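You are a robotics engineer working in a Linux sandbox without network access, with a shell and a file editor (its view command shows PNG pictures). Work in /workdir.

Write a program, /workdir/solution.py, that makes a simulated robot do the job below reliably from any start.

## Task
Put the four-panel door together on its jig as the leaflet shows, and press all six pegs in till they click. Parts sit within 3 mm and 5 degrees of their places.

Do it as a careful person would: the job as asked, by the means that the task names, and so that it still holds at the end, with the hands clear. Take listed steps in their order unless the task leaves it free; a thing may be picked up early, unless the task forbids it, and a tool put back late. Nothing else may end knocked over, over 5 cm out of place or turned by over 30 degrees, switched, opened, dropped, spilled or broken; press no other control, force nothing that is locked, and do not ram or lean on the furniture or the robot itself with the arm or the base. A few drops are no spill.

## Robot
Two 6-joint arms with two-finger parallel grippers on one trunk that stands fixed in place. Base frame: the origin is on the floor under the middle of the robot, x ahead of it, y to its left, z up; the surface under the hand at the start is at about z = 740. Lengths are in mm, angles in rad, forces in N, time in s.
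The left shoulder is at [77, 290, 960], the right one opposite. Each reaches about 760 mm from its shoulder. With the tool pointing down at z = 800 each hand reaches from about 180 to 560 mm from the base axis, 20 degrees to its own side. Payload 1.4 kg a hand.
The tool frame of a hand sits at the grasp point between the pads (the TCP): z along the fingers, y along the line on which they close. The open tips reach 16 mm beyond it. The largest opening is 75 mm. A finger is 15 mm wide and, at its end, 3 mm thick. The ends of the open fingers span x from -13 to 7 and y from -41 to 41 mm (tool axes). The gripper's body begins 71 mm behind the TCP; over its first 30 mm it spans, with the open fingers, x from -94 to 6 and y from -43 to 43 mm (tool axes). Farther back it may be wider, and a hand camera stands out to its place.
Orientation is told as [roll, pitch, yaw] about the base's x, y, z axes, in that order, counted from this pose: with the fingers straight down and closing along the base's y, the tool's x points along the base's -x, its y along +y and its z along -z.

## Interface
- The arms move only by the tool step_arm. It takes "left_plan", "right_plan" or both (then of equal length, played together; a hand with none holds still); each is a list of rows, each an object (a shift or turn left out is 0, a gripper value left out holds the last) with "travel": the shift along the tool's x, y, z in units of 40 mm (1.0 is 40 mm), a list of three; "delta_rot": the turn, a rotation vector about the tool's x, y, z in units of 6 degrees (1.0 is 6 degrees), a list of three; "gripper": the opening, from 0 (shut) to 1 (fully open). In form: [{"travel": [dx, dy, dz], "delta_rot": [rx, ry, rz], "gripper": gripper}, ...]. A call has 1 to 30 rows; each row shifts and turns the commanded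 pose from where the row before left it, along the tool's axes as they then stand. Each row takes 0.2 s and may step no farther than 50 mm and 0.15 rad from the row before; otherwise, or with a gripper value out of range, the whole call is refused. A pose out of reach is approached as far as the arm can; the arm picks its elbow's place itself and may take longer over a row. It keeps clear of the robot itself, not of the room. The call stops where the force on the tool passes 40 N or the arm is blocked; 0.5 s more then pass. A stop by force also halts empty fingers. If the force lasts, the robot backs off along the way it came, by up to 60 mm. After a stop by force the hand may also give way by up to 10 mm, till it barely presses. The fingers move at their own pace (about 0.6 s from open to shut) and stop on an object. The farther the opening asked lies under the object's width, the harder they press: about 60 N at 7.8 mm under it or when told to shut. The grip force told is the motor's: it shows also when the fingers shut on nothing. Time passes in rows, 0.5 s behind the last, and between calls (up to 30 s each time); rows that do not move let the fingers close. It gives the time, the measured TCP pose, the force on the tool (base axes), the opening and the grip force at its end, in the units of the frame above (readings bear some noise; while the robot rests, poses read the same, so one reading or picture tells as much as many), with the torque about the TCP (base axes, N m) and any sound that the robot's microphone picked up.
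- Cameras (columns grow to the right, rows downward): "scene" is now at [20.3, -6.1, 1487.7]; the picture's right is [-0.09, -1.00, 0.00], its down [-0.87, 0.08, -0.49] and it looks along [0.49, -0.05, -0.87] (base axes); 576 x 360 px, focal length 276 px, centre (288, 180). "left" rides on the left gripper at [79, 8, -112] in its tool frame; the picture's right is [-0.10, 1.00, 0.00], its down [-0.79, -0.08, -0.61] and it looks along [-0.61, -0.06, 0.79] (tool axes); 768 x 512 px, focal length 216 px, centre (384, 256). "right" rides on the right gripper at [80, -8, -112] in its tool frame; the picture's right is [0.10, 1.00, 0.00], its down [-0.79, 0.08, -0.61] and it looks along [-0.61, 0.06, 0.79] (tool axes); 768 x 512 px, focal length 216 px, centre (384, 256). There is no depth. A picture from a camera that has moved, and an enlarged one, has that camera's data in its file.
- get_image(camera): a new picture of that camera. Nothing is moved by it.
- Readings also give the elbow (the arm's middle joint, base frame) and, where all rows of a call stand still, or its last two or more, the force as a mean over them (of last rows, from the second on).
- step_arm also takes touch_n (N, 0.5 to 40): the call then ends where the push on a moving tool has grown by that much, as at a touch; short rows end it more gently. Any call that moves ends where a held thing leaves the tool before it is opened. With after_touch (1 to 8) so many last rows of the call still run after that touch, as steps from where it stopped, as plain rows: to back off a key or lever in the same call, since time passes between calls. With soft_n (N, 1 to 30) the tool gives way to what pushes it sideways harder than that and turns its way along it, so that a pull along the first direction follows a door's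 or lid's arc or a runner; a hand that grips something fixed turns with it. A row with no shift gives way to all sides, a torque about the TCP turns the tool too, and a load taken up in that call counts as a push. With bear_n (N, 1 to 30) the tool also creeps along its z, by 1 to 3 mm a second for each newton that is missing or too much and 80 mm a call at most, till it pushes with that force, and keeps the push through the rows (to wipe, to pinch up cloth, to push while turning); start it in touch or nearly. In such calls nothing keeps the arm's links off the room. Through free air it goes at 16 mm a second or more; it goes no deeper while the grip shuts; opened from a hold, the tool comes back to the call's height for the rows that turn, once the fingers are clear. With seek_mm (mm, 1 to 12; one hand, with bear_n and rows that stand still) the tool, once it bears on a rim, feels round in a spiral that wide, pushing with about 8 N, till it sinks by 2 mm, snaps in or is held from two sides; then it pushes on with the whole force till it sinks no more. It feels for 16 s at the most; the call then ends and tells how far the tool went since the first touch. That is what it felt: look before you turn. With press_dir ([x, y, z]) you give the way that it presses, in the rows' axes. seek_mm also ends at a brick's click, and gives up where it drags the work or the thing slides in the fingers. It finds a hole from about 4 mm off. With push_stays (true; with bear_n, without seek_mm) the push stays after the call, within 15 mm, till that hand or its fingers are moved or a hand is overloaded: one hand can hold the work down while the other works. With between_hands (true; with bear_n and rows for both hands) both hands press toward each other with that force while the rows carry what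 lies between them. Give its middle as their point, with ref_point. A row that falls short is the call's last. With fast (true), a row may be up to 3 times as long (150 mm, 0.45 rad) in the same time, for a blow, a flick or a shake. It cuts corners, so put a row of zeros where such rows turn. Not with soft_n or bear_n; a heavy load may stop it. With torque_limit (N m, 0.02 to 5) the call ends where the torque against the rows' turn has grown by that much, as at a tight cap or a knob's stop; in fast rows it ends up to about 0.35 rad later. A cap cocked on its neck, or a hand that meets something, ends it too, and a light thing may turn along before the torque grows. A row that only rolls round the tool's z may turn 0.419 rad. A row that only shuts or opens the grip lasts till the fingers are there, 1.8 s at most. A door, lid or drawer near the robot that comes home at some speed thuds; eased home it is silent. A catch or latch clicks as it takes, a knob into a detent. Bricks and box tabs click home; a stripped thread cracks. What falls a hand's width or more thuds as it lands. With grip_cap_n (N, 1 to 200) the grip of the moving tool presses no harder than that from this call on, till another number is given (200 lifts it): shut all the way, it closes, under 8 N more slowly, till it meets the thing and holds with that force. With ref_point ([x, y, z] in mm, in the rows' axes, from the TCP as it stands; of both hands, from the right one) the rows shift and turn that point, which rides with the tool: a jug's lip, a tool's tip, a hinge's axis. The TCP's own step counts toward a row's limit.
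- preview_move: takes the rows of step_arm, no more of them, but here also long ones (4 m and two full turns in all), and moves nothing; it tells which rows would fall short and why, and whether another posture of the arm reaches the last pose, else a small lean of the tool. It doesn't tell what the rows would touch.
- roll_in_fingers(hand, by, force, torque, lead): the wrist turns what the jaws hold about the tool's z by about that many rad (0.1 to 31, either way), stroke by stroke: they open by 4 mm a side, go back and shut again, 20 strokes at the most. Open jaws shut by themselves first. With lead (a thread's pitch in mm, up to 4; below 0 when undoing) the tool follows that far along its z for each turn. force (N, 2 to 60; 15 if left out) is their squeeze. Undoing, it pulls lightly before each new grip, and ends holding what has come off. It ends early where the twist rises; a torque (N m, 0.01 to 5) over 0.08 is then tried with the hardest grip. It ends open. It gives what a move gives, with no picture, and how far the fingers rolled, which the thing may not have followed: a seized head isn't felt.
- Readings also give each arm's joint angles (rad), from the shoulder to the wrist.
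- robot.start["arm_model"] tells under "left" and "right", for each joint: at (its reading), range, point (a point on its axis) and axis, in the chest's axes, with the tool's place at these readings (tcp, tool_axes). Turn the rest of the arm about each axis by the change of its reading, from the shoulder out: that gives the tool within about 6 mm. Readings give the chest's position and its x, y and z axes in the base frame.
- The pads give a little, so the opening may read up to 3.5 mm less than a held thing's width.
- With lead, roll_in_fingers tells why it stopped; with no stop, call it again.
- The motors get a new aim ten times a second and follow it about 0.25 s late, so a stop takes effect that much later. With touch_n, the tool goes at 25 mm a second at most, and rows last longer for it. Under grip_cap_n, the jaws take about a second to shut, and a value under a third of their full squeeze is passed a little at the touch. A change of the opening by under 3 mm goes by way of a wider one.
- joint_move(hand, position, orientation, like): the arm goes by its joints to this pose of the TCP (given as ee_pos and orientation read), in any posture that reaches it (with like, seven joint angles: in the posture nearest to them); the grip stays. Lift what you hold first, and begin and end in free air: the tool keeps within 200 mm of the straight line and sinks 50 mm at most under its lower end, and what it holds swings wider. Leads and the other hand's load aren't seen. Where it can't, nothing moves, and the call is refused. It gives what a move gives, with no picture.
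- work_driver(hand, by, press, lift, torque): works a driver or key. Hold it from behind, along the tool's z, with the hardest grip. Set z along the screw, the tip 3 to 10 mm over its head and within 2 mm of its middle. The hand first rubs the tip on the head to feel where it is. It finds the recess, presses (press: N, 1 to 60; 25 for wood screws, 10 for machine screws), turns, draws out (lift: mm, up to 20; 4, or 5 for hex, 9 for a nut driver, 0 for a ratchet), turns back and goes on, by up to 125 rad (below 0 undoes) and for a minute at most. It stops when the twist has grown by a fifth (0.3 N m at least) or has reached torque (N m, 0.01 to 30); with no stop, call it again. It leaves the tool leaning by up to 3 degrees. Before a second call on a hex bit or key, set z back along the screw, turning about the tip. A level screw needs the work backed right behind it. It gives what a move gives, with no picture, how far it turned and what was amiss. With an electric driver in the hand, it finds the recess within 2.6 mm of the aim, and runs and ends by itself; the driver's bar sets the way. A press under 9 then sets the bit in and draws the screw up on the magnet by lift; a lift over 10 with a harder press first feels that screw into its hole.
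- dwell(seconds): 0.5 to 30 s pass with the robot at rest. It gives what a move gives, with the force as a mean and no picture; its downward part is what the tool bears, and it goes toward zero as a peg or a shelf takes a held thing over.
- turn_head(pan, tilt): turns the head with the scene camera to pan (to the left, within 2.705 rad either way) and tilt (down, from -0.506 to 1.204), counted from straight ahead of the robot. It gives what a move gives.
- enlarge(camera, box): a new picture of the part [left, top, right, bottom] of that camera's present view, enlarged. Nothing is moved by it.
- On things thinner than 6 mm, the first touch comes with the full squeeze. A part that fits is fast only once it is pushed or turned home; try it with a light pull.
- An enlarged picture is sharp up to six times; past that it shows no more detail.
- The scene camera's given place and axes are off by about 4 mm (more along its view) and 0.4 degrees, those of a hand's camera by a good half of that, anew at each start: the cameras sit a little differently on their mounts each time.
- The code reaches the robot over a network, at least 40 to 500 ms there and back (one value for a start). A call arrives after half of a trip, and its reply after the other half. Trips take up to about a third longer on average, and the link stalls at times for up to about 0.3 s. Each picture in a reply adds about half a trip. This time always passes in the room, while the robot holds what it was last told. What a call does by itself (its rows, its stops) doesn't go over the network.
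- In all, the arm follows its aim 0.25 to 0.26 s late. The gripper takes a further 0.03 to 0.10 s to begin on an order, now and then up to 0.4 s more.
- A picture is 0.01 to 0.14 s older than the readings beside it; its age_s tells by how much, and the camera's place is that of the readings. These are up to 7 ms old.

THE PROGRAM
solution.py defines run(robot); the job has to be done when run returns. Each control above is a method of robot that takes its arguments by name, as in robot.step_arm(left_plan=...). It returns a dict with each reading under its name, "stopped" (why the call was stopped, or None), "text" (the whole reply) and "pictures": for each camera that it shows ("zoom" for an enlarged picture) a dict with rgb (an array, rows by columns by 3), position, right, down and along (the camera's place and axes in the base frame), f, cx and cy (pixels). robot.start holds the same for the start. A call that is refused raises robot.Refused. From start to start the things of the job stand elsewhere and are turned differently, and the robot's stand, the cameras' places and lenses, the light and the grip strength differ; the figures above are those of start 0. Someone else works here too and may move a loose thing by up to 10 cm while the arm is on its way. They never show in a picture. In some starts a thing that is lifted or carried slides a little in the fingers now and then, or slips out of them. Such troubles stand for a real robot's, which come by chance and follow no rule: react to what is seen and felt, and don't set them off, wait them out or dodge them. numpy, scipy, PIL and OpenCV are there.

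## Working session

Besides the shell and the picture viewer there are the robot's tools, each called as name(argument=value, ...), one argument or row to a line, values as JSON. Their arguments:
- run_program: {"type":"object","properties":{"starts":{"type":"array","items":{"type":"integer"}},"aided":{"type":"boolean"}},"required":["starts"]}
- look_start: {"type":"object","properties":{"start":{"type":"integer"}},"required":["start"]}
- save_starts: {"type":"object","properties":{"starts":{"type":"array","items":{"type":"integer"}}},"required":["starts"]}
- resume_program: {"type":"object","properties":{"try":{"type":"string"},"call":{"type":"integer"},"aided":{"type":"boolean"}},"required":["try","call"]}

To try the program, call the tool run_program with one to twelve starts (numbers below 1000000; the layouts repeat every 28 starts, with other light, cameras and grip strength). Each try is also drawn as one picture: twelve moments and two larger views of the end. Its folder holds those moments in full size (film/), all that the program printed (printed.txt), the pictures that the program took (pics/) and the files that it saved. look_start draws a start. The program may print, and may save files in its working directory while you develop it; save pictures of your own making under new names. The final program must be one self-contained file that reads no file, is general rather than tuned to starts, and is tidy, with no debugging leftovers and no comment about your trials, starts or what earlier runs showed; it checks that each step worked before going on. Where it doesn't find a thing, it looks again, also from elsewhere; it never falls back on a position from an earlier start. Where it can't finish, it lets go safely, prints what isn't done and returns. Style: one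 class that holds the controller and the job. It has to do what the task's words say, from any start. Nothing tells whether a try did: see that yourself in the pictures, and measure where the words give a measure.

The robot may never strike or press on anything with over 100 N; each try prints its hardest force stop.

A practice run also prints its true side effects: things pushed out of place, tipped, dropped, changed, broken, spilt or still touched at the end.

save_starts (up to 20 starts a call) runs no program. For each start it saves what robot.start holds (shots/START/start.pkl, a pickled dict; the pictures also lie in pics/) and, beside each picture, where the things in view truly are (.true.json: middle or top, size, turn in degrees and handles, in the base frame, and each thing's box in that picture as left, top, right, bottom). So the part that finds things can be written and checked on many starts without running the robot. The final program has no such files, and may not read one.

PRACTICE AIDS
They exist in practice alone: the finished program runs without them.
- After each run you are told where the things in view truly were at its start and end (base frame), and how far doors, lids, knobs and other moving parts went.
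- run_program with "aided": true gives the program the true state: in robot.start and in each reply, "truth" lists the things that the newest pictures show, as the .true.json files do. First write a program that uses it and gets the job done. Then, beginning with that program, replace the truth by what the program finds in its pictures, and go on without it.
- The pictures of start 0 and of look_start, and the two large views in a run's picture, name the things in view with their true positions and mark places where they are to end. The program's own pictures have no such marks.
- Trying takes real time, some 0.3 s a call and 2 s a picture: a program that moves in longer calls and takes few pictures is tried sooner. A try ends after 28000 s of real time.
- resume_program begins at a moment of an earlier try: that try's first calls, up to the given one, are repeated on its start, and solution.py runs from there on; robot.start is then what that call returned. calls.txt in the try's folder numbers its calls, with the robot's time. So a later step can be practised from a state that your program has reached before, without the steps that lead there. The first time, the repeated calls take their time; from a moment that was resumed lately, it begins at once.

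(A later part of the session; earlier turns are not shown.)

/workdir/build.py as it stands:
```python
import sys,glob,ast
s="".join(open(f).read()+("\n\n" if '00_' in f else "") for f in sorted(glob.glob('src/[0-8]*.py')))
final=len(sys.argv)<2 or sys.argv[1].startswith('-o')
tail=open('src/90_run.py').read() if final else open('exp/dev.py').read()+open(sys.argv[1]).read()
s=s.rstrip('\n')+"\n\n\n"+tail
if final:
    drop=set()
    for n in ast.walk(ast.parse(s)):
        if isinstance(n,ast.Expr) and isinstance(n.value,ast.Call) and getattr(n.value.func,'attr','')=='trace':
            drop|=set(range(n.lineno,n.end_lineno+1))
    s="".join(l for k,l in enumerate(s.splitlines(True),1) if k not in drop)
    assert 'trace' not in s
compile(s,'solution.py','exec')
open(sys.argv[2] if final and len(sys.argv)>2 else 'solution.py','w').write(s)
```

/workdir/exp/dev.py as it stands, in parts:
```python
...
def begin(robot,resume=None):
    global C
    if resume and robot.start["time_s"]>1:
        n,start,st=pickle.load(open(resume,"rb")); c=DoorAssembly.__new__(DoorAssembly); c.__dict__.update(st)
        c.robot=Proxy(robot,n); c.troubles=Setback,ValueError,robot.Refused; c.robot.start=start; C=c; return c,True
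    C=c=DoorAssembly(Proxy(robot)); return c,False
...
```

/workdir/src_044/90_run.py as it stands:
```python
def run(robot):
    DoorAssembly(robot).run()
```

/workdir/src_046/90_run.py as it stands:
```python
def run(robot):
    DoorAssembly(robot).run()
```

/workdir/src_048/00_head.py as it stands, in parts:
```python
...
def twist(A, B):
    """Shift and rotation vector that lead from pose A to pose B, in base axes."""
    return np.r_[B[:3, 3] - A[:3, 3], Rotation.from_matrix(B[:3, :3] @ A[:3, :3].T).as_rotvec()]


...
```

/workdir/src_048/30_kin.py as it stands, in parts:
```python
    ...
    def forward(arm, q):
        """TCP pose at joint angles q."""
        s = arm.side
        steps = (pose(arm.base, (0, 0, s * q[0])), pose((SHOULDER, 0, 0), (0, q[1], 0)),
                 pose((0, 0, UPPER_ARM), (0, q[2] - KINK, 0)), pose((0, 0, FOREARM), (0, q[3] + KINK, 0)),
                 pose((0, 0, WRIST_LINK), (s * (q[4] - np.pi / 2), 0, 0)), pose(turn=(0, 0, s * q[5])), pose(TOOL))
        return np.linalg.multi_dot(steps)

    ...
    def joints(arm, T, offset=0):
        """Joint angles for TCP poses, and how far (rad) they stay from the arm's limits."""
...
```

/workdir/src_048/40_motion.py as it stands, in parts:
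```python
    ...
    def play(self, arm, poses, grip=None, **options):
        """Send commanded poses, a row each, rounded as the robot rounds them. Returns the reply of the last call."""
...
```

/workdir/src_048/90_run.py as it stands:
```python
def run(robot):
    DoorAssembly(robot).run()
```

```bash
cd /workdir && cat src/85_job.py && cat src/30_kin.py && cat src/10_init.py
```

```text
    # ---------------------------------------------------------------- the job

    def withdraw(self, arm):
        """Slide a held part back out of the door. One that is caught in its place, or sticks, is let go there."""
        part = arm.held
        self.look(arm, learn=False)
        slot = next((slot for slot in self.empty(SLOTS) if slot[0] == part.kind and self.caught(part, slot)), None)
        out = SLIDES[part.kind][0]
        if slot is None and self.on_jig(part)[0] > out:
            self.glide(arm, moved(self.tool(arm), self.jig.pose[:3, 0] * (out - self.on_jig(part)[0])), stride=5, free=False)
            self.look(arm, learn=False)
        self.trace("withdrawn", part, slot)
        if self.on_jig(part)[0] > out + 12:
            arm.grasp = arm.grasp @ flat(0, 0, 0, np.pi * (part.pose[:3, 0] @ self.jig.pose[:3, 0] < 0))
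            part.placed, part.fallen = slot, slot is None
            self.let_go(arm, TABLE_Z + BOARD, 8)

    def release(self, arm):
        """Put down what a hand still holds, or open it where it is, and lift it clear."""
        part = arm.held
        if part and arm.width < 2.5:
            self.lose(arm)
        if part is None:
            self.set_grip(arm, min(arm.width + 10, 75))
            return self.glide(arm, self.above(arm, self.tool(arm), 30), stride=10, free=False)
        part.pose = self.tool(arm) @ arm.grasp
        T = inv(self.jig.pose) @ part.pose
        if part.kind != "peg" and T[2, 3] < BOARD + 12 and -175 < T[0, 3] < 0 and abs(T[1, 3]) < 135 and abs(T[1, 0]) < .2:
            self.withdraw(arm)
        if arm.held:
            spots = self.free_spots(part)
            poses = spots @ inv(arm.grasp)
            cost = .15 / np.clip(self.room(arm, poses), 1e-3, .3) + np.hypot(spots[:, 0, 3] - 350, spots[:, 1, 3]) / 200
            cost += 20 * (self.clearance(poses, arm.width + SPARE_OPENING, part, False) < 3)
            self.put_down(arm, spots[cost.argmin()] if cost.min() < 20 else arm.origin)

    def take_stock(self):
        """Free the hands, look over the table, and find out how the hands stand if that isn't known."""
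        for arm in self.arms.values():
            keeps_peg = arm.held and arm.held.kind == "peg" and arm.width > 2.5 and arm.heading is not None
            if (arm.held or not arm.parked) and not keeps_peg:
                self.release(arm)
        for _ in range(3):
            self.survey()
            if not any(self.missing(kind) for kind in GRASPS):
                break
        for arm in self.arms.values():
            if not arm.oriented:
                self.find_bearings(arm)

    def persist(self, step, *arguments):
        """Do a step. After each setback, take stock and try again."""
        for attempt in range(16):
            try:
                if attempt:
                    self.take_stock()
                return step(*arguments)
            except self.troubles as setback:
                self.trace("SETBACK", setback)
                reason = str(setback)
                print("Setback:", reason)
        raise Setback(reason)

    def find_bearings(self, arm):
        """Find out how a hand truly stands, by looks at the jig."""
        self.use(arm)
        found, arm.looks = 0, []
        for x, y, height in ((-110, 90, 100), (-150, 150, 70), (-160, 60, 130), (-120, 130, 150), (-140, 100, 60)):
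            self.travel(arm, self.jig.pose @ grasp_pose(x, -y * arm.side, 0, .4, height))
            found += self.look(arm) is not None
            arm.oriented = found == 2
            if arm.oriented:
                return
        raise Setback("the %s hand's camera doesn't find the jig" % arm.name)

    def clear_work(self):
        """Take away the loose parts that lie on the jig, just before it, or on other things."""
        work = thing("room to work", self.jig.pose)
        for _ in range(6):
            parts = [t for kind in GRASPS for t in self.loose(kind) if t.fallen or self.apart(t, work) < 0]
            if not parts:
                return
            self.trace("clearing", *parts)
            self.lay_open(max(parts, key=lambda t: t.pose[2, 3]))
        raise Setback("the jig can't be cleared")

    def add_part(self, stage):
        """Bring a part to one of the empty places of a stage and lead it in."""
        kind, slots = stage[0][0], self.empty(stage)
        self.clear_work()
        if not all(t.seated for t in self.things if t.placed) or not slots:
            return
        if kind == "stile":
            self.close_rails()
        arm, slot = self.bring(kind, lambda part: self.slot_costs(part, slots))
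        part = arm.held
        {"rail": self.enter_rail, "stile": self.enter_stile}.get(kind, self.enter_between_rails)(arm, slot)
        part.placed = slot
        if kind == "rail":
            self.look(arm, [part])

    def empty(self, places):
        return [place for place in places if not any(t.placed == place for t in self.things)]

    def assemble(self):
        for arm in self.arms.values():
            self.persist(self.calibrate, arm)
        self.persist(self.take_stock)
        for stage in STAGES:
            while self.empty(stage):
                self.trace("=====", stage[0][0])
                self.persist(self.add_part, stage)
                for part in [t for t in self.things if t.placed and not t.seated]:
                    self.persist(self.seat, part)
        self.persist(self.square, 1.5)
        for _ in range(3):
            for hole in HOLES:
                self.trace("=====", hole)
                self.persist(self.set_peg, hole)
            self.persist(self.square, 1.2)
            if self.clicked:
                return
            for t in self.things:
                t.placed = None if t.kind == "peg" else t.placed
        raise Setback("a peg keeps coming loose")

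    def run(self):
        try:
            self.assemble()
            print("The door is together and pegged.")
        except self.troubles as reason:
            print("Stopped: %s. Not in place: %s." % (reason, ", ".join(place[0] for place in self.empty(SLOTS + HOLES)) or "none"))
        for arm in self.arms.values():
            for step in [self.release] * bool(arm.held) + [self.park] * (not arm.parked):
                try:
                    step(arm)
                except self.troubles as reason:
                    print("The %s hand isn't clear: %s." % (arm.name, reason))

    # ---------------------------------------------------------------- arm geometry

    @staticmethod
    def forward(arm, q):
        """TCP pose at joint angles q."""
        s = arm.side
        steps = (pose(arm.base, (0, 0, s * q[0])), pose((SHOULDER, 0, 0), (0, q[1], 0)),
                 pose((0, 0, UPPER_ARM), (0, q[2] - KINK, 0)), pose((0, 0, FOREARM), (0, q[3] + KINK, 0)),
                 pose((0, 0, WRIST_LINK), (s * (q[4] - np.pi / 2), 0, 0)), pose(turn=(0, 0, s * q[5])), pose(TOOL))
        return np.linalg.multi_dot(steps)

    def jacobian(self, arm, q):
        here = self.forward(arm, q)
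        return np.array([twist(here, self.forward(arm, q + d)) for d in np.eye(6) * 1e-4]).T * 1e4

    @staticmethod
    def joints(arm, T, offset=0):
        """Joint angles for TCP poses, and how far (rad) they stay from the arm's limits."""
        s = arm.side
        wrist = T[..., :3, 3] - T[..., :3, :3] @ TOOL - arm.base
        azimuth = np.arctan2(wrist[..., 1], wrist[..., 0])
        c, n = np.cos(azimuth)[..., None], np.sin(azimuth)[..., None]
        ahead, aside, above = c * T[..., 0, :3] + n * T[..., 1, :3], c * T[..., 1, :3] - n * T[..., 0, :3], T[..., 2, :3]
        lean = np.arctan2(ahead[..., 2], above[..., 2]) % (2 * np.pi)
        across = np.cos(lean)[..., None] * ahead - np.sin(lean)[..., None] * above
        out = np.hypot(wrist[..., 0], wrist[..., 1]) - SHOULDER - WRIST_LINK * np.sin(lean)
        up = wrist[..., 2] - WRIST_LINK * np.cos(lean)
        span = np.hypot(out, up)
        bend = np.arccos(np.clip((span ** 2 - UPPER_ARM ** 2 - FOREARM ** 2) / (2 * UPPER_ARM * FOREARM), -1, 1))
        lift = np.arctan2(out, up) - np.arctan2(FOREARM * np.sin(bend), UPPER_ARM + FOREARM * np.cos(bend))
        q = np.stack([s * azimuth, lift, bend + KINK, lean - lift - bend - KINK,
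                      np.arccos(np.clip(s * aside[..., 2], -1, 1)), s * np.arctan2(-across[..., 1], across[..., 0])], -1)
        room = np.minimum(q - offset - arm.limits[:, 0], arm.limits[:, 1] - q + offset).min(-1)
        balls = np.einsum("...ij,mj->...mi", T[..., :3, :3], BALLS[:, :3]) + T[..., None, :3, 3]
        balls[..., 1] = abs(balls[..., 1])
        stand = (np.linalg.norm(np.maximum(balls - STAND, 0), axis=-1) - BALLS[:, 3]).min(-1) - 6
        return q, np.minimum(room, np.minimum(UPPER_ARM + FOREARM - span, stand) / 150)
class DoorAssembly:
    """Controller and job."""

    def __init__(self, robot):
        self.robot = robot
        # A fit or a plan that has nothing to go by ends in a ValueError.
        self.troubles = Setback, ValueError, robot.Refused
        self.things, self.lost, self.lost_pegs, self.futile, self.botched = [], [], [], [], []
        self.surveys, self.clicked, self.random = 0, False, np.random.default_rng(0)
        self.arms = {}
        for name in HANDS:
            model = robot.start["arm_model"][name]
            self.arms[name] = SimpleNamespace(
                name=name, side=1 if name == "right" else -1, limits=np.delete(model["range"], 2, 0),
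                base=np.r_[model["point"][0][:2], 0] + robot.start["chest position"], read=None,
                lag=LAG.copy(), way=np.zeros(6, int), slack=np.zeros(6),
                looks=[], shift=np.zeros(3), travelled=0.0, held=None, grasp=None, origin=None, heading=None,
                parked=False, oriented=False)
        self.note(robot.start)
        self.gains = {name: self.colour_cast(p["rgb"]) for name, p in robot.start["pictures"].items()}
        for arm in self.arms.values():
            arm.command = arm.read.copy()
            arm.mount = inv(arm.read) @ self.camera_pose(robot.start["pictures"][arm.name])

    def note(self, reply):
        """Take over the readings of a reply. A peg snaps as it goes home and pops as it comes loose."""
        for name, arm in self.arms.items():
            read = pose(reply[name + "_ee_pos"])
            read[:3, :3] = Rotation.from_euler("xyz", reply[name + "_orientation"]).as_matrix() @ DOWN[:3, :3]
            q = self.joints(arm, read)[0]
            if arm.read is not None:
                arm.travelled += np.linalg.norm(twist(arm.read, read) * LEVER)
                arm.slack = np.clip(arm.slack + (q - arm.q) / BACKLASH, -1, 1)
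            arm.read, arm.q = read, q
            arm.width = reply[name + "_gripper_width"]
            arm.force = np.array(reply[name + "_wrist_force"])
        for sound in re.findall("snap|click|pop", reply["text"].partition("heard:")[2]):
            self.clicked = sound != "pop"
        return reply
```

```bash
cd /workdir && cat src/70_handle.py
```

```text
    # ---------------------------------------------------------------- handling parts

    def use(self, arm):
        """Clear the way for an arm."""
        for other in self.arms.values():
            if other is not arm and not other.parked:
                self.park(other)

    def loose(self, kind):
        return [t for t in self.things if t.kind == kind and not t.placed]

    def sight(self, arm, part, **options):
        """Look at a part that has to be in view; if it doesn't show, once more from higher up."""
        for rise in (0, 15):
            if rise:
                self.glide(arm, self.above(arm, self.tool(arm), rise))
            tool = self.look(arm, [part], **options)
            if tool is not None and self.seen(part):
                return tool
        if part.kind == "peg" and (part.rides or not part.fallen):
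            part.fallen = True
        else:
            self.forget(part)
        raise Setback("the %s isn't where it was" % part.kind)

    def approach(self, arm, part, place, opening, heights):
        """Come down toward a TCP pose given in a part's axes, looking at the part from each height."""
        self.use(arm)
        self.travel(arm, self.above(arm, part.pose @ place, heights[0]), grip=opening)
        self.sight(arm, part)
        planned = None
        for _ in range(3):
            goal = part.pose @ place
            if self.room(arm, goal) < .01 or self.clearance(goal[None], opening, part)[0] < 0:
                break
            if planned is not None and np.linalg.norm(twist(planned, goal) * LEVER) < 10:
                return tool
            self.glide(arm, self.above(arm, goal, heights[1]))
            planned, tool = goal, self.sight(arm, part)
        raise Setback("the %s lies differently" % part.kind)

    def pick(self, arm, part, grasp):
        """Grip a part and measure how it sits in the fingers."""
        width = GRASPS[part.kind].width
        self.botched.append((arm.name, part.pose @ grasp))
        self.approach(arm, part, grasp, width + SPARE_OPENING, (65, 22))
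        self.glide(arm, part.pose @ grasp, stride=10)
        self.settle(arm, part.pose @ grasp, 1.5, 3)
        self.set_grip(arm, 0, grip_cap_n=GRASPS[part.kind].force)
        if not -4.5 < arm.width - width < 2.5:
            raise Setback("the fingers missed the %s" % part.kind)
        self.botched.pop()
        self.look(arm, [part])
        arm.held, arm.grasp, arm.origin = part, inv(self.tool(arm)) @ part.pose, part.pose
        part.rides, part.fallen, part.doubt = True, False, RESTING

    def let_go(self, arm, level, spare):
        """Open the fingers from a part that rests at this height, and rise."""
        part, tool = arm.held, self.tool(arm)
        T = tool @ arm.grasp
        self.set_grip(arm, arm.width + spare)
        part.pose, part.rides, arm.held = flat(*T[:2, 3], level, yaw_of(T)), False, None
        self.glide(arm, self.above(arm, tool, 30), stride=10, free=False)

    def put_down(self, arm, spot):
        part = arm.held
        self.use(arm)
        self.travel(arm, self.above(arm, spot @ inv(arm.grasp), 25))
        self.look(arm)
        self.glide(arm, moved(spot, [0, 0, -2]) @ inv(arm.grasp), stride=8, free=False)
        self.let_go(arm, spot[2, 3], SPARE_OPENING)
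        self.look(arm, [part])

    def lay_open(self, part):
        """Move a part to where it can be seen from all sides."""
        cost = self.grasp_costs(part, [part.pose])
        if not np.isfinite(cost.min()):
            return self.nudge(part) if part.fallen else self.fetch(part)
        side, way = np.unravel_index(cost.argmin(), cost.shape)
        arm = self.arms[HANDS[side]]
        self.pick(arm, part, GRASPS[part.kind].poses[way])
        self.release(arm)

    def bring(self, kind, uses):
        """Pick up a part, by way of the table if need be. Returns the arm and the place that the part is for.

        uses tells for a part what each arm and grasp costs at each place.
        """
        for _ in range(9):
            costs = [(self.grasp_costs(part, [part.pose]).min(), part) for part in self.loose(kind)]
            handy = [part for cost, part in sorted(costs, key=lambda pair: pair[0]) if np.isfinite(cost)]
            far = [part for cost, part in costs if not np.isfinite(cost)]
            if kind == "rail" and handy and handy[0].groove is None:
                if not self.inspect(handy[0]):
                    self.lay_open(handy[0])
                continue
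            routes = (self.route(part, uses(part)) for part in handy)
            route = next((route for route in routes if np.isfinite(route.cost)), None)
            if route is None and not far:
                for part in handy:
                    part.groove = None
                raise Setback("no fitting %s can be found and gripped" % kind)
            if route is None:
                self.fetch(min(far, key=lambda part: part.pose[0, 3]))
                continue
            self.trace("route", route.slot, route.cost, route.arm.name, route.part.pose[:2, 3], route.grasp[:3, 3], route.grasp[:3, 2],
                       route.spot is not None and (route.spot[:2, 3], yaw_of(route.spot)))
            arm, part = route.arm, route.part
            self.pick(arm, part, route.grasp)
            if route.spot is None:
                arm.grasp, arm.origin = [arm.grasp, arm.origin] @ flat(0, 0, 0, route.turn)
                part.groove = part.groove and part.groove * round(np.cos(route.turn))
                return arm, route.slot
            self.put_down(arm, route.spot)
        raise Setback("the %s can't be gripped the right way" % kind)

    def held_at(self, arm, lead, x, y, yaw, z, force):
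        """The TCP's goal for a point lead of the held part to be at (x, y) on the jig and bear on it; yaw in degrees."""
        T = self.jig.pose @ flat(x, y, BOARD + z, np.radians(yaw))
        return self.bearing(arm, T @ inv(arm.grasp @ flat(*lead)), self.jig.pose[:3, :2] @ force, apply(T, (0, 0, THICK / 2)))

    def on_jig(self, part, point=(0, 0, 0)):
        return apply(inv(self.jig.pose) @ part.pose, point)

    def rails(self):
        """The rails on the jig, from right to left."""
        return sorted((t for t in self.things if t.kind == "rail" and t.placed), key=lambda t: self.on_jig(t)[1])

    def stile(self):
        return next(t for t in self.things if t.kind == "stile")

    def caught(self, part, slot):
        """Whether a part lies in line with its place, and so far in that it can be pushed home."""
        T = inv(self.jig.pose) @ part.pose
        x, y, z = T[:3, 3]
        return CAUGHT[part.kind] < x < slot[1] + 5 and abs(y - slot[2]) < 10 and z < BOARD + 6 and abs(T[1, 0]) < .12

    def enter_rail(self, arm, slot):
        """Put one corner of the tenon into the mortise, bring it to that side, then straighten and push."""
        part, (_, home, y) = arm.held, slot

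        def goal(x, aside, yaw=0, z=-1, force=(0, 0)):
            return self.held_at(arm, (RAIL_END, 0), x, y + aside, yaw, z, force)

        self.travel(arm, goal(-24, 3, 8, 28))
        self.look(arm)
        for low, force in ((-1.5, .7), (-1, 1.5), (-3, 2), (0, 3), (-5, 3)):
            self.glide(arm, goal(-22, 3, 8, 7))
            self.look(arm)
            self.glide(arm, goal(-17, 3, 8, low - 3.5), goal(8, 3, 8, low, (force, 0)), stride=4, free=False)
            self.glide(arm, goal(8, 2, 8, low, (force, 0)), goal(8, -6, 8, low, (force, -2 * force)),
                       goal(12, -5, 2, low, (force, -force)), goal(18, -3, force=(force, 0)), goal(27, 0, force=(force, 0)),
                       stride=4, free=False)
            self.look(arm, learn=False)
            self.trace("rail", part, force)
            if 10 < home - self.on_jig(part)[0] < 14:
                self.glide(arm, goal(22, 0, force=(3, 0)), stride=4, free=False)
                self.look(arm, learn=False)
                self.trace("rail again", part)
            if self.caught(part, slot):
                self.glide(arm, goal(22 - max(home - self.on_jig(part)[0], 0), 0, -np.sign(y)), stride=3, free=False)
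                self.let_go(arm, TABLE_Z + BOARD, 12)
                return
            self.glide(arm, goal(-15, 0, 0, 0), stride=6, free=False)
        raise Setback("the rail's tenon doesn't go in")

    def enter_between_rails(self, arm, slot):
        """Lead a panel or muntin in between the rails' tenons, outer corner first, and on into the grooves."""
        part, side = arm.held, int(np.sign(slot[2]))
        lead, rails = 27.3 if part.kind == "panel" else 4.6, [self.rails()[k] for k in (1, 1 + side)]

        def goal(x, y, yaw=0, z=0, force=0):
            return self.held_at(arm, (lead, 0), x, y + drift, -side * yaw, z, (force, 0))

        drift = 0
        self.travel(arm, goal(-146, slot[2], 6, 28))
        self.look(arm, rails)
        for low, force in ((0, 0), (-2, .7), (0, 1.5), (-4, 2)):
            self.glide(arm, goal(-145, slot[2], 6, 7))
            self.look(arm, rails)
            inner, outer = (self.on_jig(rail, (-RAIL_END, 0, 0)) for rail in rails)
            play = side * (outer[1] - inner[1]) - 2 * (TENON_SIDE + TONGUE_SIDE)
            first = outer[1] - side * (TENON_SIDE + TONGUE_SIDE + max(3, play / 2))
            middle = inner[1] + side * (TENON_SIDE + TONGUE_SIDE + max(2, play / 2))
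            x = max(inner[0], outer[0])
            self.trace("play", inner, outer, play)
            self.glide(arm, goal(x - 11, first, 6, low - 1.5), stride=5, free=False)
            self.glide(arm, goal(x + 1, first, 6, low), goal(x + 1, middle + side, 6, low), goal(x + 10, middle, 0, low - 1.5),
                       goal(x + 17, middle, 0, low - 1.5, force), stride=3, free=False)
            self.look(arm, rails, learn=False)
            self.trace("between", part, *rails)
            front = self.on_jig(part, (lead, 0, 0))
            if front[0] > x + 5 and front[2] < BOARD + 5:
                self.glide(arm, goal(-84, (2 * middle + slot[2]) / 3, 0, low - 1.5, force), stride=3, free=False)
                self.look(arm, rails, learn=False)
                self.trace("entered", part, *rails)
            if self.caught(part, slot):
                self.let_go(arm, TABLE_Z + BOARD, 8)
                return
            self.glide(arm, goal(-143, middle, 0, 0), stride=6, free=False)
            drift -= np.clip(.7 * (front[1] - middle), -3, 3)
        raise Setback("the %s doesn't go in between the rails" % part.kind)

    def enter_stile(self, arm, slot):
        """Tap the stile aslant onto the three tenons, one after the other. Each that is in follows it sideways."""
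        part, rails = arm.held, self.rails()
        side = 1 if inv(arm.grasp)[1, 3] > 0 else -1
        taps = {k: iter(enumerate(TAPS)) for k in (-side, 0, side)}
        slants, drift = {-side: (4, 4), 0: (4, 3.2), side: (2.6, 0)}, 0

        def tenon(k):
            return self.on_jig(rails[k + 1], (-RAIL_END, 0, 0))

        def mortise(k):
            return self.on_jig(part, (17, k * RAIL_PITCH, 0)) - tenon(k)

        def goal(k, depth, aside, slant, z=-.5, force=(0, 0)):
            return self.held_at(arm, (17, k * RAIL_PITCH), *tenon(k)[:2] + (depth, aside), side * slant, z, force)

        self.travel(arm, goal(-side, -8, 0, 4, 25))
        self.look(arm, rails)
        self.glide(arm, goal(-side, -6, 0, 4, 6))
        self.look(arm, rails)
        self.glide(arm, goal(-side, -6, 0, 4, -1.5), stride=5, free=False)
        while (k := next((k for k in taps if mortise(k)[0] < 8.3), None)) is not None:
            count, (aside, sweep) = next(taps[k], (None, (0, 0)))
            if count is None:
                raise Setback("the stile doesn't go onto the tenons")
            (slant, last), y, sweep = slants[k], aside + drift, side * sweep
            self.glide(arm, goal(k, min(mortise(k)[0], 3), y - sweep, slant, force=(-.6, 0)), goal(k, 9, y - sweep, slant),
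                       goal(k, 9, y + sweep, slant, force=(.5, sweep / 3)),
                       goal(k, 11.5, y + sweep / 2, last, force=(min(1.5 + count / 2, 5), 0)), stride=2.5, free=False)
            self.look(arm, rails, learn=False)
            self.trace("tapped", k, count, aside, sweep, round(drift, 1), mortise(k), part, [round(tenon(j)[1], 1) for j in (-1, 0, 1)])
            drift -= 0 if sweep else np.clip(.7 * (mortise(k)[1] - aside), -3, 3)
        self.glide(arm, goal(0, 11, -tenon(0)[1], 0), stride=2.5, free=False)
        self.look(arm, learn=False)
        self.let_go(arm, TABLE_Z + BOARD, 6)

    def vantages(self, x, y, height=70):
        """Bring a hand's camera over a point of the jig, in one way after the other."""
        ways = [(arm, self.jig.pose @ grasp_pose(x, y, yaw, tilt, height), abs(yaw) + 2 * abs(tilt - .2) + 3 * arm.parked)
                for arm in self.arms.values() for yaw in (0, -.5, .5) for tilt in (.2, .4, .6)]
        ways.sort(key=lambda way: way[2] + .15 / np.clip(self.room(*way[:2]), 1e-3, .3))
        for arm, goal, _ in ways[:3]:
            self.use(arm)
            self.travel(arm, goal, grip=75)
            yield arm
        raise Setback("the door can't be made out")

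    def overlook(self, targets, x=-95, y=0):
        """Look at things on the jig from above a point of it; from elsewhere too if they don't show."""
        for arm in self.vantages(x, y):
            if self.look(arm, targets) is not None and all(self.seen(t) for t in targets):
                return

    def seek(self, arm, part, guesses):
        """Look for a part on the jig at one pose after the other. Returns whether it was found."""
        before = part.pose
        for part.pose in guesses:
            if self.look(arm, [part] + self.rails()) is not None and self.seen(part):
                return True
        part.pose = before
        return False

    def push_stance(self, start, end, level):
        """The cost, the arm and the first TCP pose of the best way to move the shut fingertips over the jig."""
        way = np.r_[end - start, 0]
        poses = np.array([grasp_pose(0, 0, np.arctan2(way[1], way[0]) + turn, tilt, 4 + level)
                          for turn in (np.pi / 2, -np.pi / 2) for tilt in np.arange(-.3, .65, .1)])
        poses[:, :2, 3] = start - 12 * poses[:, :2, 2]
        poses, ends = self.jig.pose @ poses, self.jig.pose @ pose(way) @ poses
        awkward = 4 / np.clip(self.clearance(poses, 0), .1, 6) + 4 * (np.tile(np.arange(-.3, .65, .1), 2) - .2) ** 2
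        cost = np.array([awkward + .15 / np.clip(self.room(arm, np.array([poses, ends])).min(0), 1e-3, .3) + 2 * arm.parked
                         for arm in self.arms.values()])
        side, k = np.unravel_index(cost.argmin(), cost.shape)
        return cost.min(), self.arms[HANDS[side]], poses[k]

    def push(self, start, end, targets, missing=None, level=BOARD):
        """Move the shut fingertips from start to end, both in the jig's axes, and lift them again.

        With missing, a function that tells how far the work has yet to go, they creep on till it is there.
        """
        start, end = np.array(start, float), np.array(end, float)
        _, arm, first = self.push_stance(start, end, level)
        ahead = unit(end - start)

        def tips(at, z=0):
            return moved(first, self.jig.pose[:3, :3] @ np.r_[at - start, z])

        self.trace("push", arm.name, first[:3, 2])
        self.use(arm)
        self.travel(arm, tips(start, 22), grip=0)
        self.look(arm, targets)
        self.glide(arm, tips(start), stride=10)
        self.glide(arm, tips(end), stride=4, free=False)
        for _ in range(10 if missing else 0):
            self.look(arm, targets, learn=False)
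            self.trace("creep", end, missing(), *targets)
            if missing() < .4 or not all(self.seen(t) for t in targets):
                break
            end = end + ahead * np.clip(.7 * missing(), .8, 1.5)
            self.glide(arm, tips(end), free=False)
        self.glide(arm, tips(end - 12 * ahead), tips(end - 12 * ahead, 35), stride=10, free=False)
        return arm

    def nudge(self, part):
        """Push a fallen part off what it leans on, or topple it from its edge, the way that leaves it most level."""
        others = [thing("room for a peg", t.pose) if t.kind == "peg" else t for t in self.without(part)]
        outline, normal = apply(part.pose, SHAPES[part.kind].edges[:, :3]), part.pose[:3, 2]
        yaw, on_edge, options = yaw_of(part.pose), abs(normal[2]) < .45, []
        for angle, length in itertools.product(yaw + np.arange(8) * np.pi / 4, (25, 50, 90)):
            axes = flat(*outline[:, :2].mean(0), TABLE_Z, angle)
            local = apply(inv(axes), outline)
            met = local[abs(local[:, 1]) < 5]
            rear, top = met[:, 0].min(), met[met[:, 0] < met[:, 0].min() + 12, 2].max()
            lane = apply(axes, [(x, y, 0) for x in np.arange(rear - 17, rear + length, 3) for y in (-8, 0, 8)])
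            level = self.ground(lane, others).max() - TABLE_Z
            rests = [self.rested(part.kind, *apply(axes, (x, 0, 0))[:2], yaw, others) for x in np.linspace(0, length, 7)]
            heights, uphill = np.array([T[2, 3] for T in rests]) - TABLE_Z, -normal @ axes[:3, 0]
            if level < top - 6 and np.diff(heights).max() < 3 and (on_edge or uphill < .14):
                level = max(level, top - 14) if on_edge else level
                start, end = apply(inv(self.jig.pose) @ axes, [(rear - 12, 0, 0), (rear + length - 3, 0, 0)])[:, :2]
                cost = self.push_stance(start, end, level)[0] + heights[-1] / 4 + 30 * np.linalg.norm(rests[-1][2, :2])
                cost += length * (1 + 2 * np.cos(angle)) / 50 - 5 * on_edge * abs(uphill) + self.random.uniform(0, 3)
                options.append((cost, start, end, level, rests[-1]))
        cost, start, end, level, rest = min(options, key=lambda option: option[0], default=[np.inf] * 5)
        self.trace("nudge", cost, start, end, level)
        if cost > 55:
            raise Setback("the fallen %s can neither be gripped nor pushed" % part.kind)
        self.push(start, end, [part], level=level)
        part.pose = rest
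        self.forget(part)
        self.survey()

    def seat(self, part):
        """Push a part along the jig till it sits in its place."""
        _, home, y = part.placed
        rear = SHAPES[part.kind].corners[:, 0].max() + 3
        spots = (-90, 90) if part.kind == "stile" else (0,)
        for extra in (8, 12, 16, 22, None):
            backs = [self.on_jig(part, (0, spot, 0)) for spot in spots]
            short = [home - back[0] for back in backs]
            part.seated = max(short) < (1 if part.kind in ("stile", "rail") else 2) + .7 * (extra is None)
            if part.seated:
                return
            if extra is None:
                raise Setback("the %s doesn't go home" % part.kind)
            x, aside, _ = backs[np.argmax(short)] if min(short) < 1 else self.on_jig(part)
            pusher = self.push((x - rear - 8, aside), (home - rear + extra, aside), [part])
            way = twist(part.pose, self.jig.pose @ flat(home, y, BOARD))
            guesses = [moved(part.pose, way * share) for share in np.linspace(1, 0, int(max(short) / 15) + 2)]
            any(self.seek(arm, part, guesses) for arm in itertools.chain([pusher], self.vantages(home, y)))
            self.trace("pushed", part, *self.rails())

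    def close_rails(self):
        """Push the end rails in against the panels, so that the three tenons stand as the stile's mortises do."""
        rails = self.rails()
        self.overlook(rails)
        for side in (1, -1):
            rail = rails[1 + side]
            splay = side * (self.on_jig(rail, (-RAIL_END, 0, 0)) - self.on_jig(rails[1], (-RAIL_END, 0, 0)))[1] - RAIL_PITCH
            self.trace("splay", side, splay, *rails)
            if splay > 1.5:
                self.push((-98, self.on_jig(rail, (-42, 0, 0))[1] + side * 28), (-98, side * (RAIL_PITCH + 16.6)), [rail])
                self.overlook(rails)

    def square(self, within):
        """Push the loose stile along itself till the door is square within so many mm."""
        stile = self.stile()
        for _ in range(4):
            self.overlook([stile], -110)
            x, y, _ = self.on_jig(stile)
            self.trace("square", stile)
            if abs(y) < within:
                return
            side = np.sign(y)
            self.push((x, y + side * 141), (x, y + side * 133), [stile], lambda: side * self.on_jig(stile)[1])
        if abs(y) > 2:
            raise Setback("the door stays out of square")
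```

```bash
cd /workdir && ls -d runs/048/* | head -20; d=$(ls -d runs/048/*1074* | head -1); ls $d | grep -v jpg | head -30; grep -n -i -E "short|reach" $d/calls.txt | head -10; grep -n -i -E "short|reach" $d/log.txt | head -20
```

```text
build.py
e1.py
e45.py
e46.py
e47.py
e48.py
e_a.py
ed.py
exp
exp_base.py
final_preview.py
good_036.py
good_038.py
good_043.py
good_046_dev.py
lagdata.npy
o.png
o1.txt
o2.txt
o_-8,-8.txt
o_0,0.txt
o_8,8.txt
off.py
pics
plot.py
rakes.pkl
runs
shots
solution.pyls: cannot access 'runs/048/*': No such file or directory
ls: cannot access 'runs/048/*1074*': No such file or directory
grep: /calls.txt: No such file or directory
grep: /log.txt: No such file or directory
```

```bash
cd /workdir && ls -d runs/048* | head -20; d=$(ls -d runs/048*1074* | head -1); echo $d; ls $d | grep -v -E "jpg|pkl" | head -30; grep -n -i -E "short|reach" $d/calls.txt | head -10; grep -n -i -E "short|reach" $d/log.txt | cut -c1-420 | head -12
```

```text
runs/048_start1066
runs/048_start1068
runs/048_start1070
runs/048_start1072
runs/048_start1073
runs/048_start1074
runs/048_start1076
runs/048_start1080
runs/048_start1082
runs/048_start1086
runs/048_start1088
runs/048_start1090
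runs/048_start1074
calls.txt
film
film.png
joints.txt
log.txt
pics
printed.txt
solution.py
```

```bash
cd /workdir && cat exp/dev.py && cat exp/full.py
```

```text
import pickle,os,time,sys,json
np.set_printoptions(precision=1,suppress=True,linewidth=200)
class Proxy:
    def __init__(s,r,n=0): s._r=r; s.n=n; s.start=r.start; s.Refused=r.Refused; s.t=0; s.open_at=None
    def __getattr__(s,k):
        f=getattr(s._r,k)
        def g(**kw):
            if s.n>LIMIT: raise OverBudget()
            if s.open_at and k=="step_arm":
                for plan in ("left_plan","right_plan"):
                    if plan in kw: kw[plan][max(len(kw[plan])-2,0)]["gripper"]=s.open_at
                s.open_at=None
            s.n+=1; r=f(**kw)
            if r.get("time_s"): s.t=r["time_s"]
            if r.get("stopped"): LOG("STOPPED",r["stopped"])
            if "short" in r["text"] or "reach" in r["text"]: LOG("TEXT",r["text"][:200].replace("\n"," | "))
            i=r["text"].find("heard")
            if i>=0: LOG("SOUND",r["text"][i:i+120].replace("\n"," | "),r.get("heard"))
            s.last=r
            return r
        return g
C=None; DUMP=False; LIMIT=1100
class OverBudget(Exception): pass
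def LOG(*a):
    with open("log.txt","a") as f: print(f"[{C.robot.n if C else 0}]",*a,file=f)
def P6(T,ref=None):
    if ref is not None: T=inv(ref)@T
    e=Rotation.from_matrix(T[:3,:3]).as_euler("xyz",degrees=True)
    return "(%.1f %.1f %.1f | %.1f %.1f %.1f)"%(*T[:3,3],*e)
def draw(p,res,s=1):
    im=np.clip(255*(p['rgb'][:,:,::-1]/255.)**.8,0,255).astype(np.uint8)
    im=cv2.resize(im,None,fx=s,fy=s,interpolation=cv2.INTER_CUBIC)
    for e in res.edges:
        if e.picture is p:
            for u,tr,er in zip(e.pixel,e.trust,e.error):
                c=(0,255,0) if tr>.2 and abs(er)<2.5*e.noise else (0,0,255) if tr>.2 else (255,128,0)
                cv2.circle(im,(int(u[0]*s*16-8),int(u[1]*s*16-8)),12,c,-1,cv2.LINE_AA,4)
    return im
def trace(self,what,*a):
    if what=="follow":
        arm,path,free,far=a
        with open("follow.pkl","ab") as f: pickle.dump((self.robot.n,arm.name,np.array(path),free,far,arm.way.copy(),arm.lag.copy(),arm.q.copy(),arm.held and arm.held.kind),f)
    elif what=="SETBACK" and not isinstance(a[0],Setback):
        import traceback; LOG("SETBACK ERROR",traceback.format_exc())
    elif what=="peg views":
        views,lost=a
        pickle.dump(([SimpleNamespace(**{**v.__dict__,'picture':{k:x for k,x in v.picture.items() if k!='image'},'gain':v.picture['image'].sum((0,1))/v.picture['rgb'].sum((0,1))}) for v in views],lost,self.things),open(f'pv{self.robot.n:04d}.pkl','wb'))
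    elif what=="look":
        arm,pics,res,near,worked,d=a
        LOG("look",arm.name,"ok" if worked else "FAIL",d[:3],np.degrees(d[3:])," ".join(f"{t.kind[:2]}{'*' if t.rides else ''}:{t.found}/{t.shown}" for t in near if t.shown>9))
        if DUMP: pickle.dump(([{k:v for k,v in p.items() if k!='image'} for p in pics],self.gains[arm.name],res.camera,near,arm.mount,arm.width),open(f'l{self.robot.n:04d}.pkl','wb'))
        for k,p in enumerate(pics): cv2.imwrite(f"v{self.robot.n:04d}_{k}.jpg",draw(p,res),[1,85])
    else: LOG(what,*[x.kind[:2]+P6(x.pose,self.jig.pose) if hasattr(x,'kind') else x for x in a])
DoorAssembly.trace=trace
_play=DoorAssembly.play
def play(self,arm,poses,grip=None,**o):
    r=_play(self,arm,poses,grip,**o)
    with open("joints.txt","a") as f: print(self.robot.n,arm.side,int(bool(r["stopped"])),*np.r_[self.joints(arm,arm.command)[0],arm.q,arm.force,r[arm.name+"_moment"],np.delete(r[arm.name+"_joint angles"],2)].round(5).tolist(),file=f)
    return r
DoorAssembly.play=play
_look=DoorAssembly.look
def look(self,arm,*a,**k):
    g=arm.grasp if arm.held else None; r=_look(self,arm,*a,**k)
    if g is not None and arm.held and np.linalg.norm(twist(g,arm.grasp)*(1,1,1,50,50,50))>2.5: LOG("SLID",arm.held.kind,twist(g,arm.grasp)*(1,1,1,57,57,57))
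    return r
DoorAssembly.look=look
def checkpoint(c,name):
    r=c.robot; st={k:v for k,v in c.__dict__.items() if k not in("robot","troubles")}
    pickle.dump((r.n,r.start,st),open(f"cp_{name}.pkl","wb")); LOG("checkpoint",name,"t=%.0f"%r.t)
def begin(robot,resume=None):
    global C
    if resume and robot.start["time_s"]>1:
        n,start,st=pickle.load(open(resume,"rb")); c=DoorAssembly.__new__(DoorAssembly); c.__dict__.update(st)
        c.robot=Proxy(robot,n); c.troubles=Setback,ValueError,robot.Refused; c.robot.start=start; C=c; return c,True
    C=c=DoorAssembly(Proxy(robot)); return c,False
def true_world(c):
    s=int(os.getcwd().split("start")[-1].split("_")[0])%28; T={}
    for cam in ('scene','left','right'):
        for t in json.load(open(f'/workdir/shots/{s}/pics/000_{cam}.true.json'))['things']: T[(t['name'],tuple(t['centre']))]=t
    tr=list(T.values()); pg=min([t for t in tr if 'peg' in t['name']],key=lambda t:t['centre'][0])['centre']
    c.jig=thing('jig',flat(pg[0]+151,pg[1]+194,740)); c.things=[c.jig,thing('rack',flat(pg[0]+90,pg[1],740),RESTING)]
    c.things+=[thing('peg',flat(pg[0]+36*k,pg[1],744),RESTING*(1,1,0,0,0,0)) for k in range(6)]
    for t in tr:
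        kind={'end rail':'rail','lock rail':'rail','short muntin':'muntin','raised panel':'panel','loose door stile':'stile'}.get(t['name'])
        if kind:
            o=thing(kind,flat(*t['centre'][:2],740,np.radians(t['yaw'])+(-np.pi/2 if kind=='rail' else np.pi/2)),RESTING); o.name=t['name']; o.groove=int(o.name=='end rail'); c.things.append(o)
def grasp_at(x,y,yaw,tilt,clear=3):
    z=clear+16*np.cos(tilt)+max(6.5*np.sin(tilt),-5*np.sin(tilt))
    return flat(x,y,z,yaw)@pose(turn=(0,-tilt,0))@DOWN
T0=time.time()
_map=DoorAssembly.map_table
def map_table(self):
    v=_map(self); cv2.imwrite(f"m{self.robot.n:04d}.jpg",np.clip(v.image[::-1,::-1,::-1],0,255).astype(np.uint8)); return v
DoorAssembly.map_table=map_table
_persist=DoorAssembly.persist
def persist(self,step,*a):
    r=_persist(self,step,*a)
    if step.__name__ in("seat","set_peg","take_stock","square"):
        self.cp=getattr(self,"cp",0)+1; checkpoint(self,"%02d"%self.cp); LOG("cpu %.0f wall %.0f"%(time.process_time(),time.time()-T0))
    return r
DoorAssembly.persist=persist
def run(robot):
    c,res=begin(robot,RESUME)
    try: c.run()
    except OverBudget: print("OVER BUDGET")
RESUME=None; DUMP=False
```

```bash
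cd /workdir && grep -h "TEXT" runs/04[4-8]*/log.txt | cut -c1-330 | head -5; grep -c "TEXT" runs/04[4-8]*/log.txt | grep -v ":0"; grep -n -E "SETBACK|STOPPED|TEXT|stand up" runs/048_start1074/log.txt | cut -c1-200 | tail -50
```

```text
[535] TEXT time_s: 904.0 | left_ee_pos: [545.3, 77.4, 797.9] | left_orientation: [-0.005, 0.618, 1.768] | left_wrist_force: [1.0, 0.4, -0.5] | left_moment: [0.0, -0.03, -0.02] | left_gripper_width: 15.1 | left_grip_force: 0
[542] TEXT time_s: 916.6 | left_ee_pos: [274.2, 606.4, 1011.0] | left_orientation: [0.044, 0.012, -0.199] | left_wrist_force: [-1.8, -1.0, -0.8] | left_moment: [0.02, -0.01, 0.01] | left_gripper_width: 19.9 | left_grip_forc
[544] TEXT time_s: 918.4 | left_ee_pos: [286.0, 622.6, 1003.8] | left_orientation: [0.056, 0.007, -0.203] | left_wrist_force: [-2.8, -2.7, -1.7] | left_moment: [0.06, -0.04, -0.01] | left_gripper_width: 30.0 | left_grip_for
[546] TEXT time_s: 920.4 | left_ee_pos: [299.5, 639.0, 996.4] | left_orientation: [0.077, 0.002, -0.211] | left_wrist_force: [-1.5, -1.9, -1.7] | left_moment: [0.05, -0.06, 0.03] | left_gripper_width: 39.9 | left_grip_force
[548] TEXT time_s: 922.2 | left_ee_pos: [310.4, 655.8, 988.6] | left_orientation: [0.098, -0.009, -0.215] | left_wrist_force: [0.7, -1.0, -0.3] | left_moment: [0.04, -0.07, 0.01] | left_gripper_width: 50.0 | left_grip_force
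runs/048_start1074/log.txt:11
190:[289] SETBACK the panel isn't where it was
293:[458] SETBACK the peg slipped out of the right hand
297:[476] stand up 5.2 left [-12.3   0.   29. ] [ 0.8  0.  -0.6] pe(9.6 -2.9 29.8 | -180.0 89.9 -83.1) [ 340. -120.  745.] [0. 0. 1.]
301:[484] SETBACK the fingers missed the peg
302:[495] stand up 5.9 left [-12.3   0.   29. ] [ 0.8  0.  -0.6] pe(13.2 -1.6 29.7 | -180.0 89.9 -84.0) [ 340. -120.  745.] [0. 0. 1.]
306:[503] SETBACK the fingers missed the peg
307:[514] stand up 6.6 left [-12.3   0.   29. ] [ 0.8  0.  -0.6] pe(13.9 -1.9 29.9 | 0.0 90.0 98.2) [ 340. -120.  745.] [0. 0. 1.]
310:[518] SETBACK the peg isn't where it was
311:[529] stand up 6.2 left [-12.3   0.   29. ] [ 0.8  0.  -0.6] pe(13.9 -1.9 29.9 | 0.0 90.0 98.2) [ 340. -120.  745.] [0. 0. 1.]
314:[535] TEXT time_s: 904.0 | left_ee_pos: [545.3, 77.4, 797.9] | left_orientation: [-0.005, 0.618, 1.768] | left_wrist_force: [1.0, 0.4, -0.5] | left_moment: [0.0, -0.03, -0.02] | left_gripper_width
316:[537] SETBACK the fingers missed the peg
317:[540] SETBACK the left arm was held up
318:[542] TEXT time_s: 916.6 | left_ee_pos: [274.2, 606.4, 1011.0] | left_orientation: [0.044, 0.012, -0.199] | left_wrist_force: [-1.8, -1.0, -0.8] | left_moment: [0.02, -0.01, 0.01] | left_gripper_w
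319:[542] SETBACK the left arm was held up
320:[544] TEXT time_s: 918.4 | left_ee_pos: [286.0, 622.6, 1003.8] | left_orientation: [0.056, 0.007, -0.203] | left_wrist_force: [-2.8, -2.7, -1.7] | left_moment: [0.06, -0.04, -0.01] | left_gripper_
321:[544] SETBACK the left arm was held up
322:[546] TEXT time_s: 920.4 | left_ee_pos: [299.5, 639.0, 996.4] | left_orientation: [0.077, 0.002, -0.211] | left_wrist_force: [-1.5, -1.9, -1.7] | left_moment: [0.05, -0.06, 0.03] | left_gripper_wi
323:[546] SETBACK the left arm was held up
324:[548] TEXT time_s: 922.2 | left_ee_pos: [310.4, 655.8, 988.6] | left_orientation: [0.098, -0.009, -0.215] | left_wrist_force: [0.7, -1.0, -0.3] | left_moment: [0.04, -0.07, 0.01] | left_gripper_wi
325:[548] SETBACK the left arm was held up
326:[550] TEXT time_s: 924.0 | left_ee_pos: [317.5, 667.2, 983.8] | left_orientation: [0.115, -0.019, -0.212] | left_wrist_force: [-1.4, -2.9, -1.9] | left_moment: [0.09, -0.02, 0.06] | left_gripper_w
327:[550] SETBACK the left arm was held up
328:[552] TEXT time_s: 925.8 | left_ee_pos: [323.4, 676.4, 978.6] | left_orientation: [0.129, -0.023, -0.211] | left_wrist_force: [-2.6, -3.3, -2.2] | left_moment: [0.05, -0.09, -0.01] | left_gripper_
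329:[553] TEXT time_s: 926.7 | left_ee_pos: [332.4, 691.0, 965.3] | left_orientation: [0.143, -0.028, -0.217] | left_wrist_force: [-3.2, -3.2, -2.3] | left_moment: [0.07, -0.1, -0.03] | left_gripper_w
330:[553] SETBACK the left arm was held up
331:[554] TEXT time_s: 927.9 | left_ee_pos: [334.4, 692.8, 966.2] | left_orientation: [0.152, -0.035, -0.218] | left_wrist_force: [-1.2, -2.1, -1.6] | left_mean force: [-0.11, -0.28, -0.08] | left_mom
332:[555] TEXT time_s: 928.7 | left_ee_pos: [360.0, 717.8, 970.4] | left_orientation: [0.255, -0.087, -0.23] | left_wrist_force: [-3.2, -3.1, -2.0] | left_moment: [0.17, -0.12, 0.02] | left_gripper_wi
333:[555] SETBACK the left arm was held up
334:[557] TEXT time_s: 930.4 | left_ee_pos: [370.1, 729.4, 964.7] | left_orientation: [0.289, -0.103, -0.243] | left_wrist_force: [-1.5, -2.0, -3.2] | left_moment: [0.17, -0.14, 0.03] | left_gripper_w
335:[566] stand up 14.1 left [-13.4  -1.5  17. ] [0.8 0.  0.6] pe(-4.1 29.6 34.8 | -180.0 86.1 112.3) [300.  97. 744.] [-0. -1.  0.]
339:[574] SETBACK the fingers missed the peg
340:[585] stand up 7.1 left [-12.3   0.   29. ] [ 0.8  0.  -0.6] pe(1.1 -0.3 31.0 | -180.0 88.0 -81.4) [ 340. -120.  745.] [0. 0. 1.]
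344:[593] SETBACK the fingers missed the peg
345:[604] stand up inf left [-12.3   0.   29. ] [ 0.8  0.  -0.6] pe(4.1 -2.3 31.9 | 0.0 65.2 98.8) [ 340. -120.  745.] [0. 0. 1.]
346:[604] SETBACK a fallen peg can't be gripped
```

```bash
cd /workdir && sed -n 530,545p runs/048_start1074/calls.txt | cut -c1-400; python3 - <<'E'
import numpy as np
np.set_printoptions(precision=2,suppress=True,linewidth=200)
J=np.loadtxt('runs/048_start1074/joints.txt')
for r in J[(J[:,0]>528)&(J[:,0]<562)]: print(r[:3],r[3:9],r[9:15])
E
```

```text
530 899.4 s step_arm
531 899.5 s get_image
532 901.3 s step_arm
533 901.4 s get_image
534 901.5 s enlarge
535 904.0 s step_arm
536 905.0 s step_arm
537 905.1 s get_image
538 906.5 s step_arm
539 909.3 s step_arm
540 914.8 s step_arm
541 915.8 s step_arm
542 916.6 s step_arm
543 917.5 s step_arm
544 918.4 s step_arm
545 919.6 s step_arm
[530.  -1.   0.] [0.2  0.97 1.26 0.61 0.96 1.98] [0.2  0.95 1.29 0.61 0.97 1.97]
[532.  -1.   0.] [0.2  0.99 1.37 0.56 0.99 2.  ] [0.2  0.97 1.37 0.56 0.98 2.  ]
[535.  -1.   0.] [0.26 0.86 1.6  0.24 1.13 2.29] [0.2  0.95 1.42 0.49 1.01 2.05]
[536.  -1.   0.] [0.26 0.86 1.6  0.24 1.13 2.29] [0.2  0.95 1.42 0.49 1.02 2.05]
[538.  -1.   0.] [0.26 0.86 1.6  0.24 1.13 2.29] [0.2  0.95 1.42 0.49 1.01 2.05]
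[539.  -1.   0.] [0.15 0.63 1.86 0.38 0.99 1.99] [0.07 0.78 1.57 0.74 0.94 1.69]
[540.  -1.   0.] [-0.95 -0.02  1.76  1.36  1.6  -0.96] [-0.85  0.47  1.15  1.51  1.6  -1.04]
[541.  -1.   0.] [-0.95 -0.02  1.76  1.36  1.6  -0.96] [-0.85  0.47  1.15  1.51  1.6  -1.04]
[542.  -1.   0.] [-0.81  0.13  1.47  1.53  1.59 -1.  ] [-0.84  0.47  1.12  1.52  1.6  -1.04]
[543.  -1.   0.] [-0.81  0.13  1.47  1.53  1.59 -1.  ] [-0.84  0.47  1.12  1.52  1.6  -1.04]
[544.  -1.   0.] [-0.8   0.13  1.44  1.54  1.59 -1.  ] [-0.85  0.55  1.03  1.52  1.6  -1.05]
[545.  -1.   0.] [-0.8   0.13  1.44  1.54  1.59 -1.  ] [-0.85  0.54  1.03  1.51  1.61 -1.05]
[546.  -1.   0.] [-0.81  0.19  1.39  1.51  1.59 -1.01] [-0.85  0.62  0.94  1.51  1.61 -1.06]
[547.  -1.   0.] [-0.81  0.19  1.39  1.51  1.59 -1.01] [-0.85  0.62  0.94  1.51  1.61 -1.06]
[548.  -1.   0.] [-0.82  0.27  1.31  1.48  1.6  -1.03] [-0.85  0.69  0.86  1.5   1.61 -1.07]
[549.  -1.   0.] [-0.82  0.27  1.31  1.48  1.6  -1.03] [-0.85  0.69  0.86  1.5   1.61 -1.07]
[550.  -1.   0.] [-0.83  0.4   1.17  1.46  1.6  -1.04] [-0.86  0.74  0.79  1.5   1.61 -1.07]
[551.  -1.   0.] [-0.83  0.4   1.17  1.46  1.6  -1.04] [-0.86  0.74  0.79  1.5   1.61 -1.07]
[552.  -1.   0.] [-0.84  0.5   1.05  1.47  1.6  -1.05] [-0.86  0.78  0.74  1.49  1.61 -1.07]
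[553.  -1.   0.] [-0.95 -0.02  1.76  1.35  1.58 -0.94] [-0.87  0.86  0.66  1.48  1.61 -1.08]
[554.  -1.   0.] [-0.95 -0.02  1.76  1.35  1.58 -0.94] [-0.87  0.86  0.66  1.47  1.61 -1.08]
[555.  -1.   0.] [-0.85  0.64  0.88  1.44  1.6  -1.07] [-0.86  0.95  0.48  1.44  1.61 -1.08]
[556.  -1.   0.] [-0.85  0.64  0.88  1.44  1.6  -1.07] [-0.86  0.95  0.49  1.44  1.61 -1.08]
[557.  -1.   0.] [-0.85  0.74  0.71  1.4   1.6  -1.07] [-0.86  1.    0.42  1.42  1.61 -1.09]
[558.  -1.   0.] [-0.95 -0.03  1.76  1.36  1.58 -0.94] [-0.95  0.15  1.7   1.37  1.61 -0.98]
```

```bash
cd /workdir && cat > exp/e36.py <<'E'
def run(robot):
    c,res=begin(robot,None)
    arm=c.arms["left"]; np.set_printoptions(precision=3)
    q0=arm.q.copy()
    def go(q):
        r=c.play(arm,[c.forward(arm,arm.q+(q-arm.q)*s) for s in np.linspace(0,1,12)[1:]])
        t=r["text"]; print("stopped:",r["stopped"],"|",[l for l in t.split("\n") if "short" in l or "reach" in l]); print(" cmd",c.joints(arm,arm.command)[0]," q",arm.q, " miss",twist(arm.read,arm.command))
    for j6 in (2.0,2.08,1.0,2.12,1.0,2.3,1.0):
        q=q0.copy(); q[5]=j6; print("j6",j6); go(q)
E
python3 build.py exp/e36.py && echo ok
```

```text
ok
```

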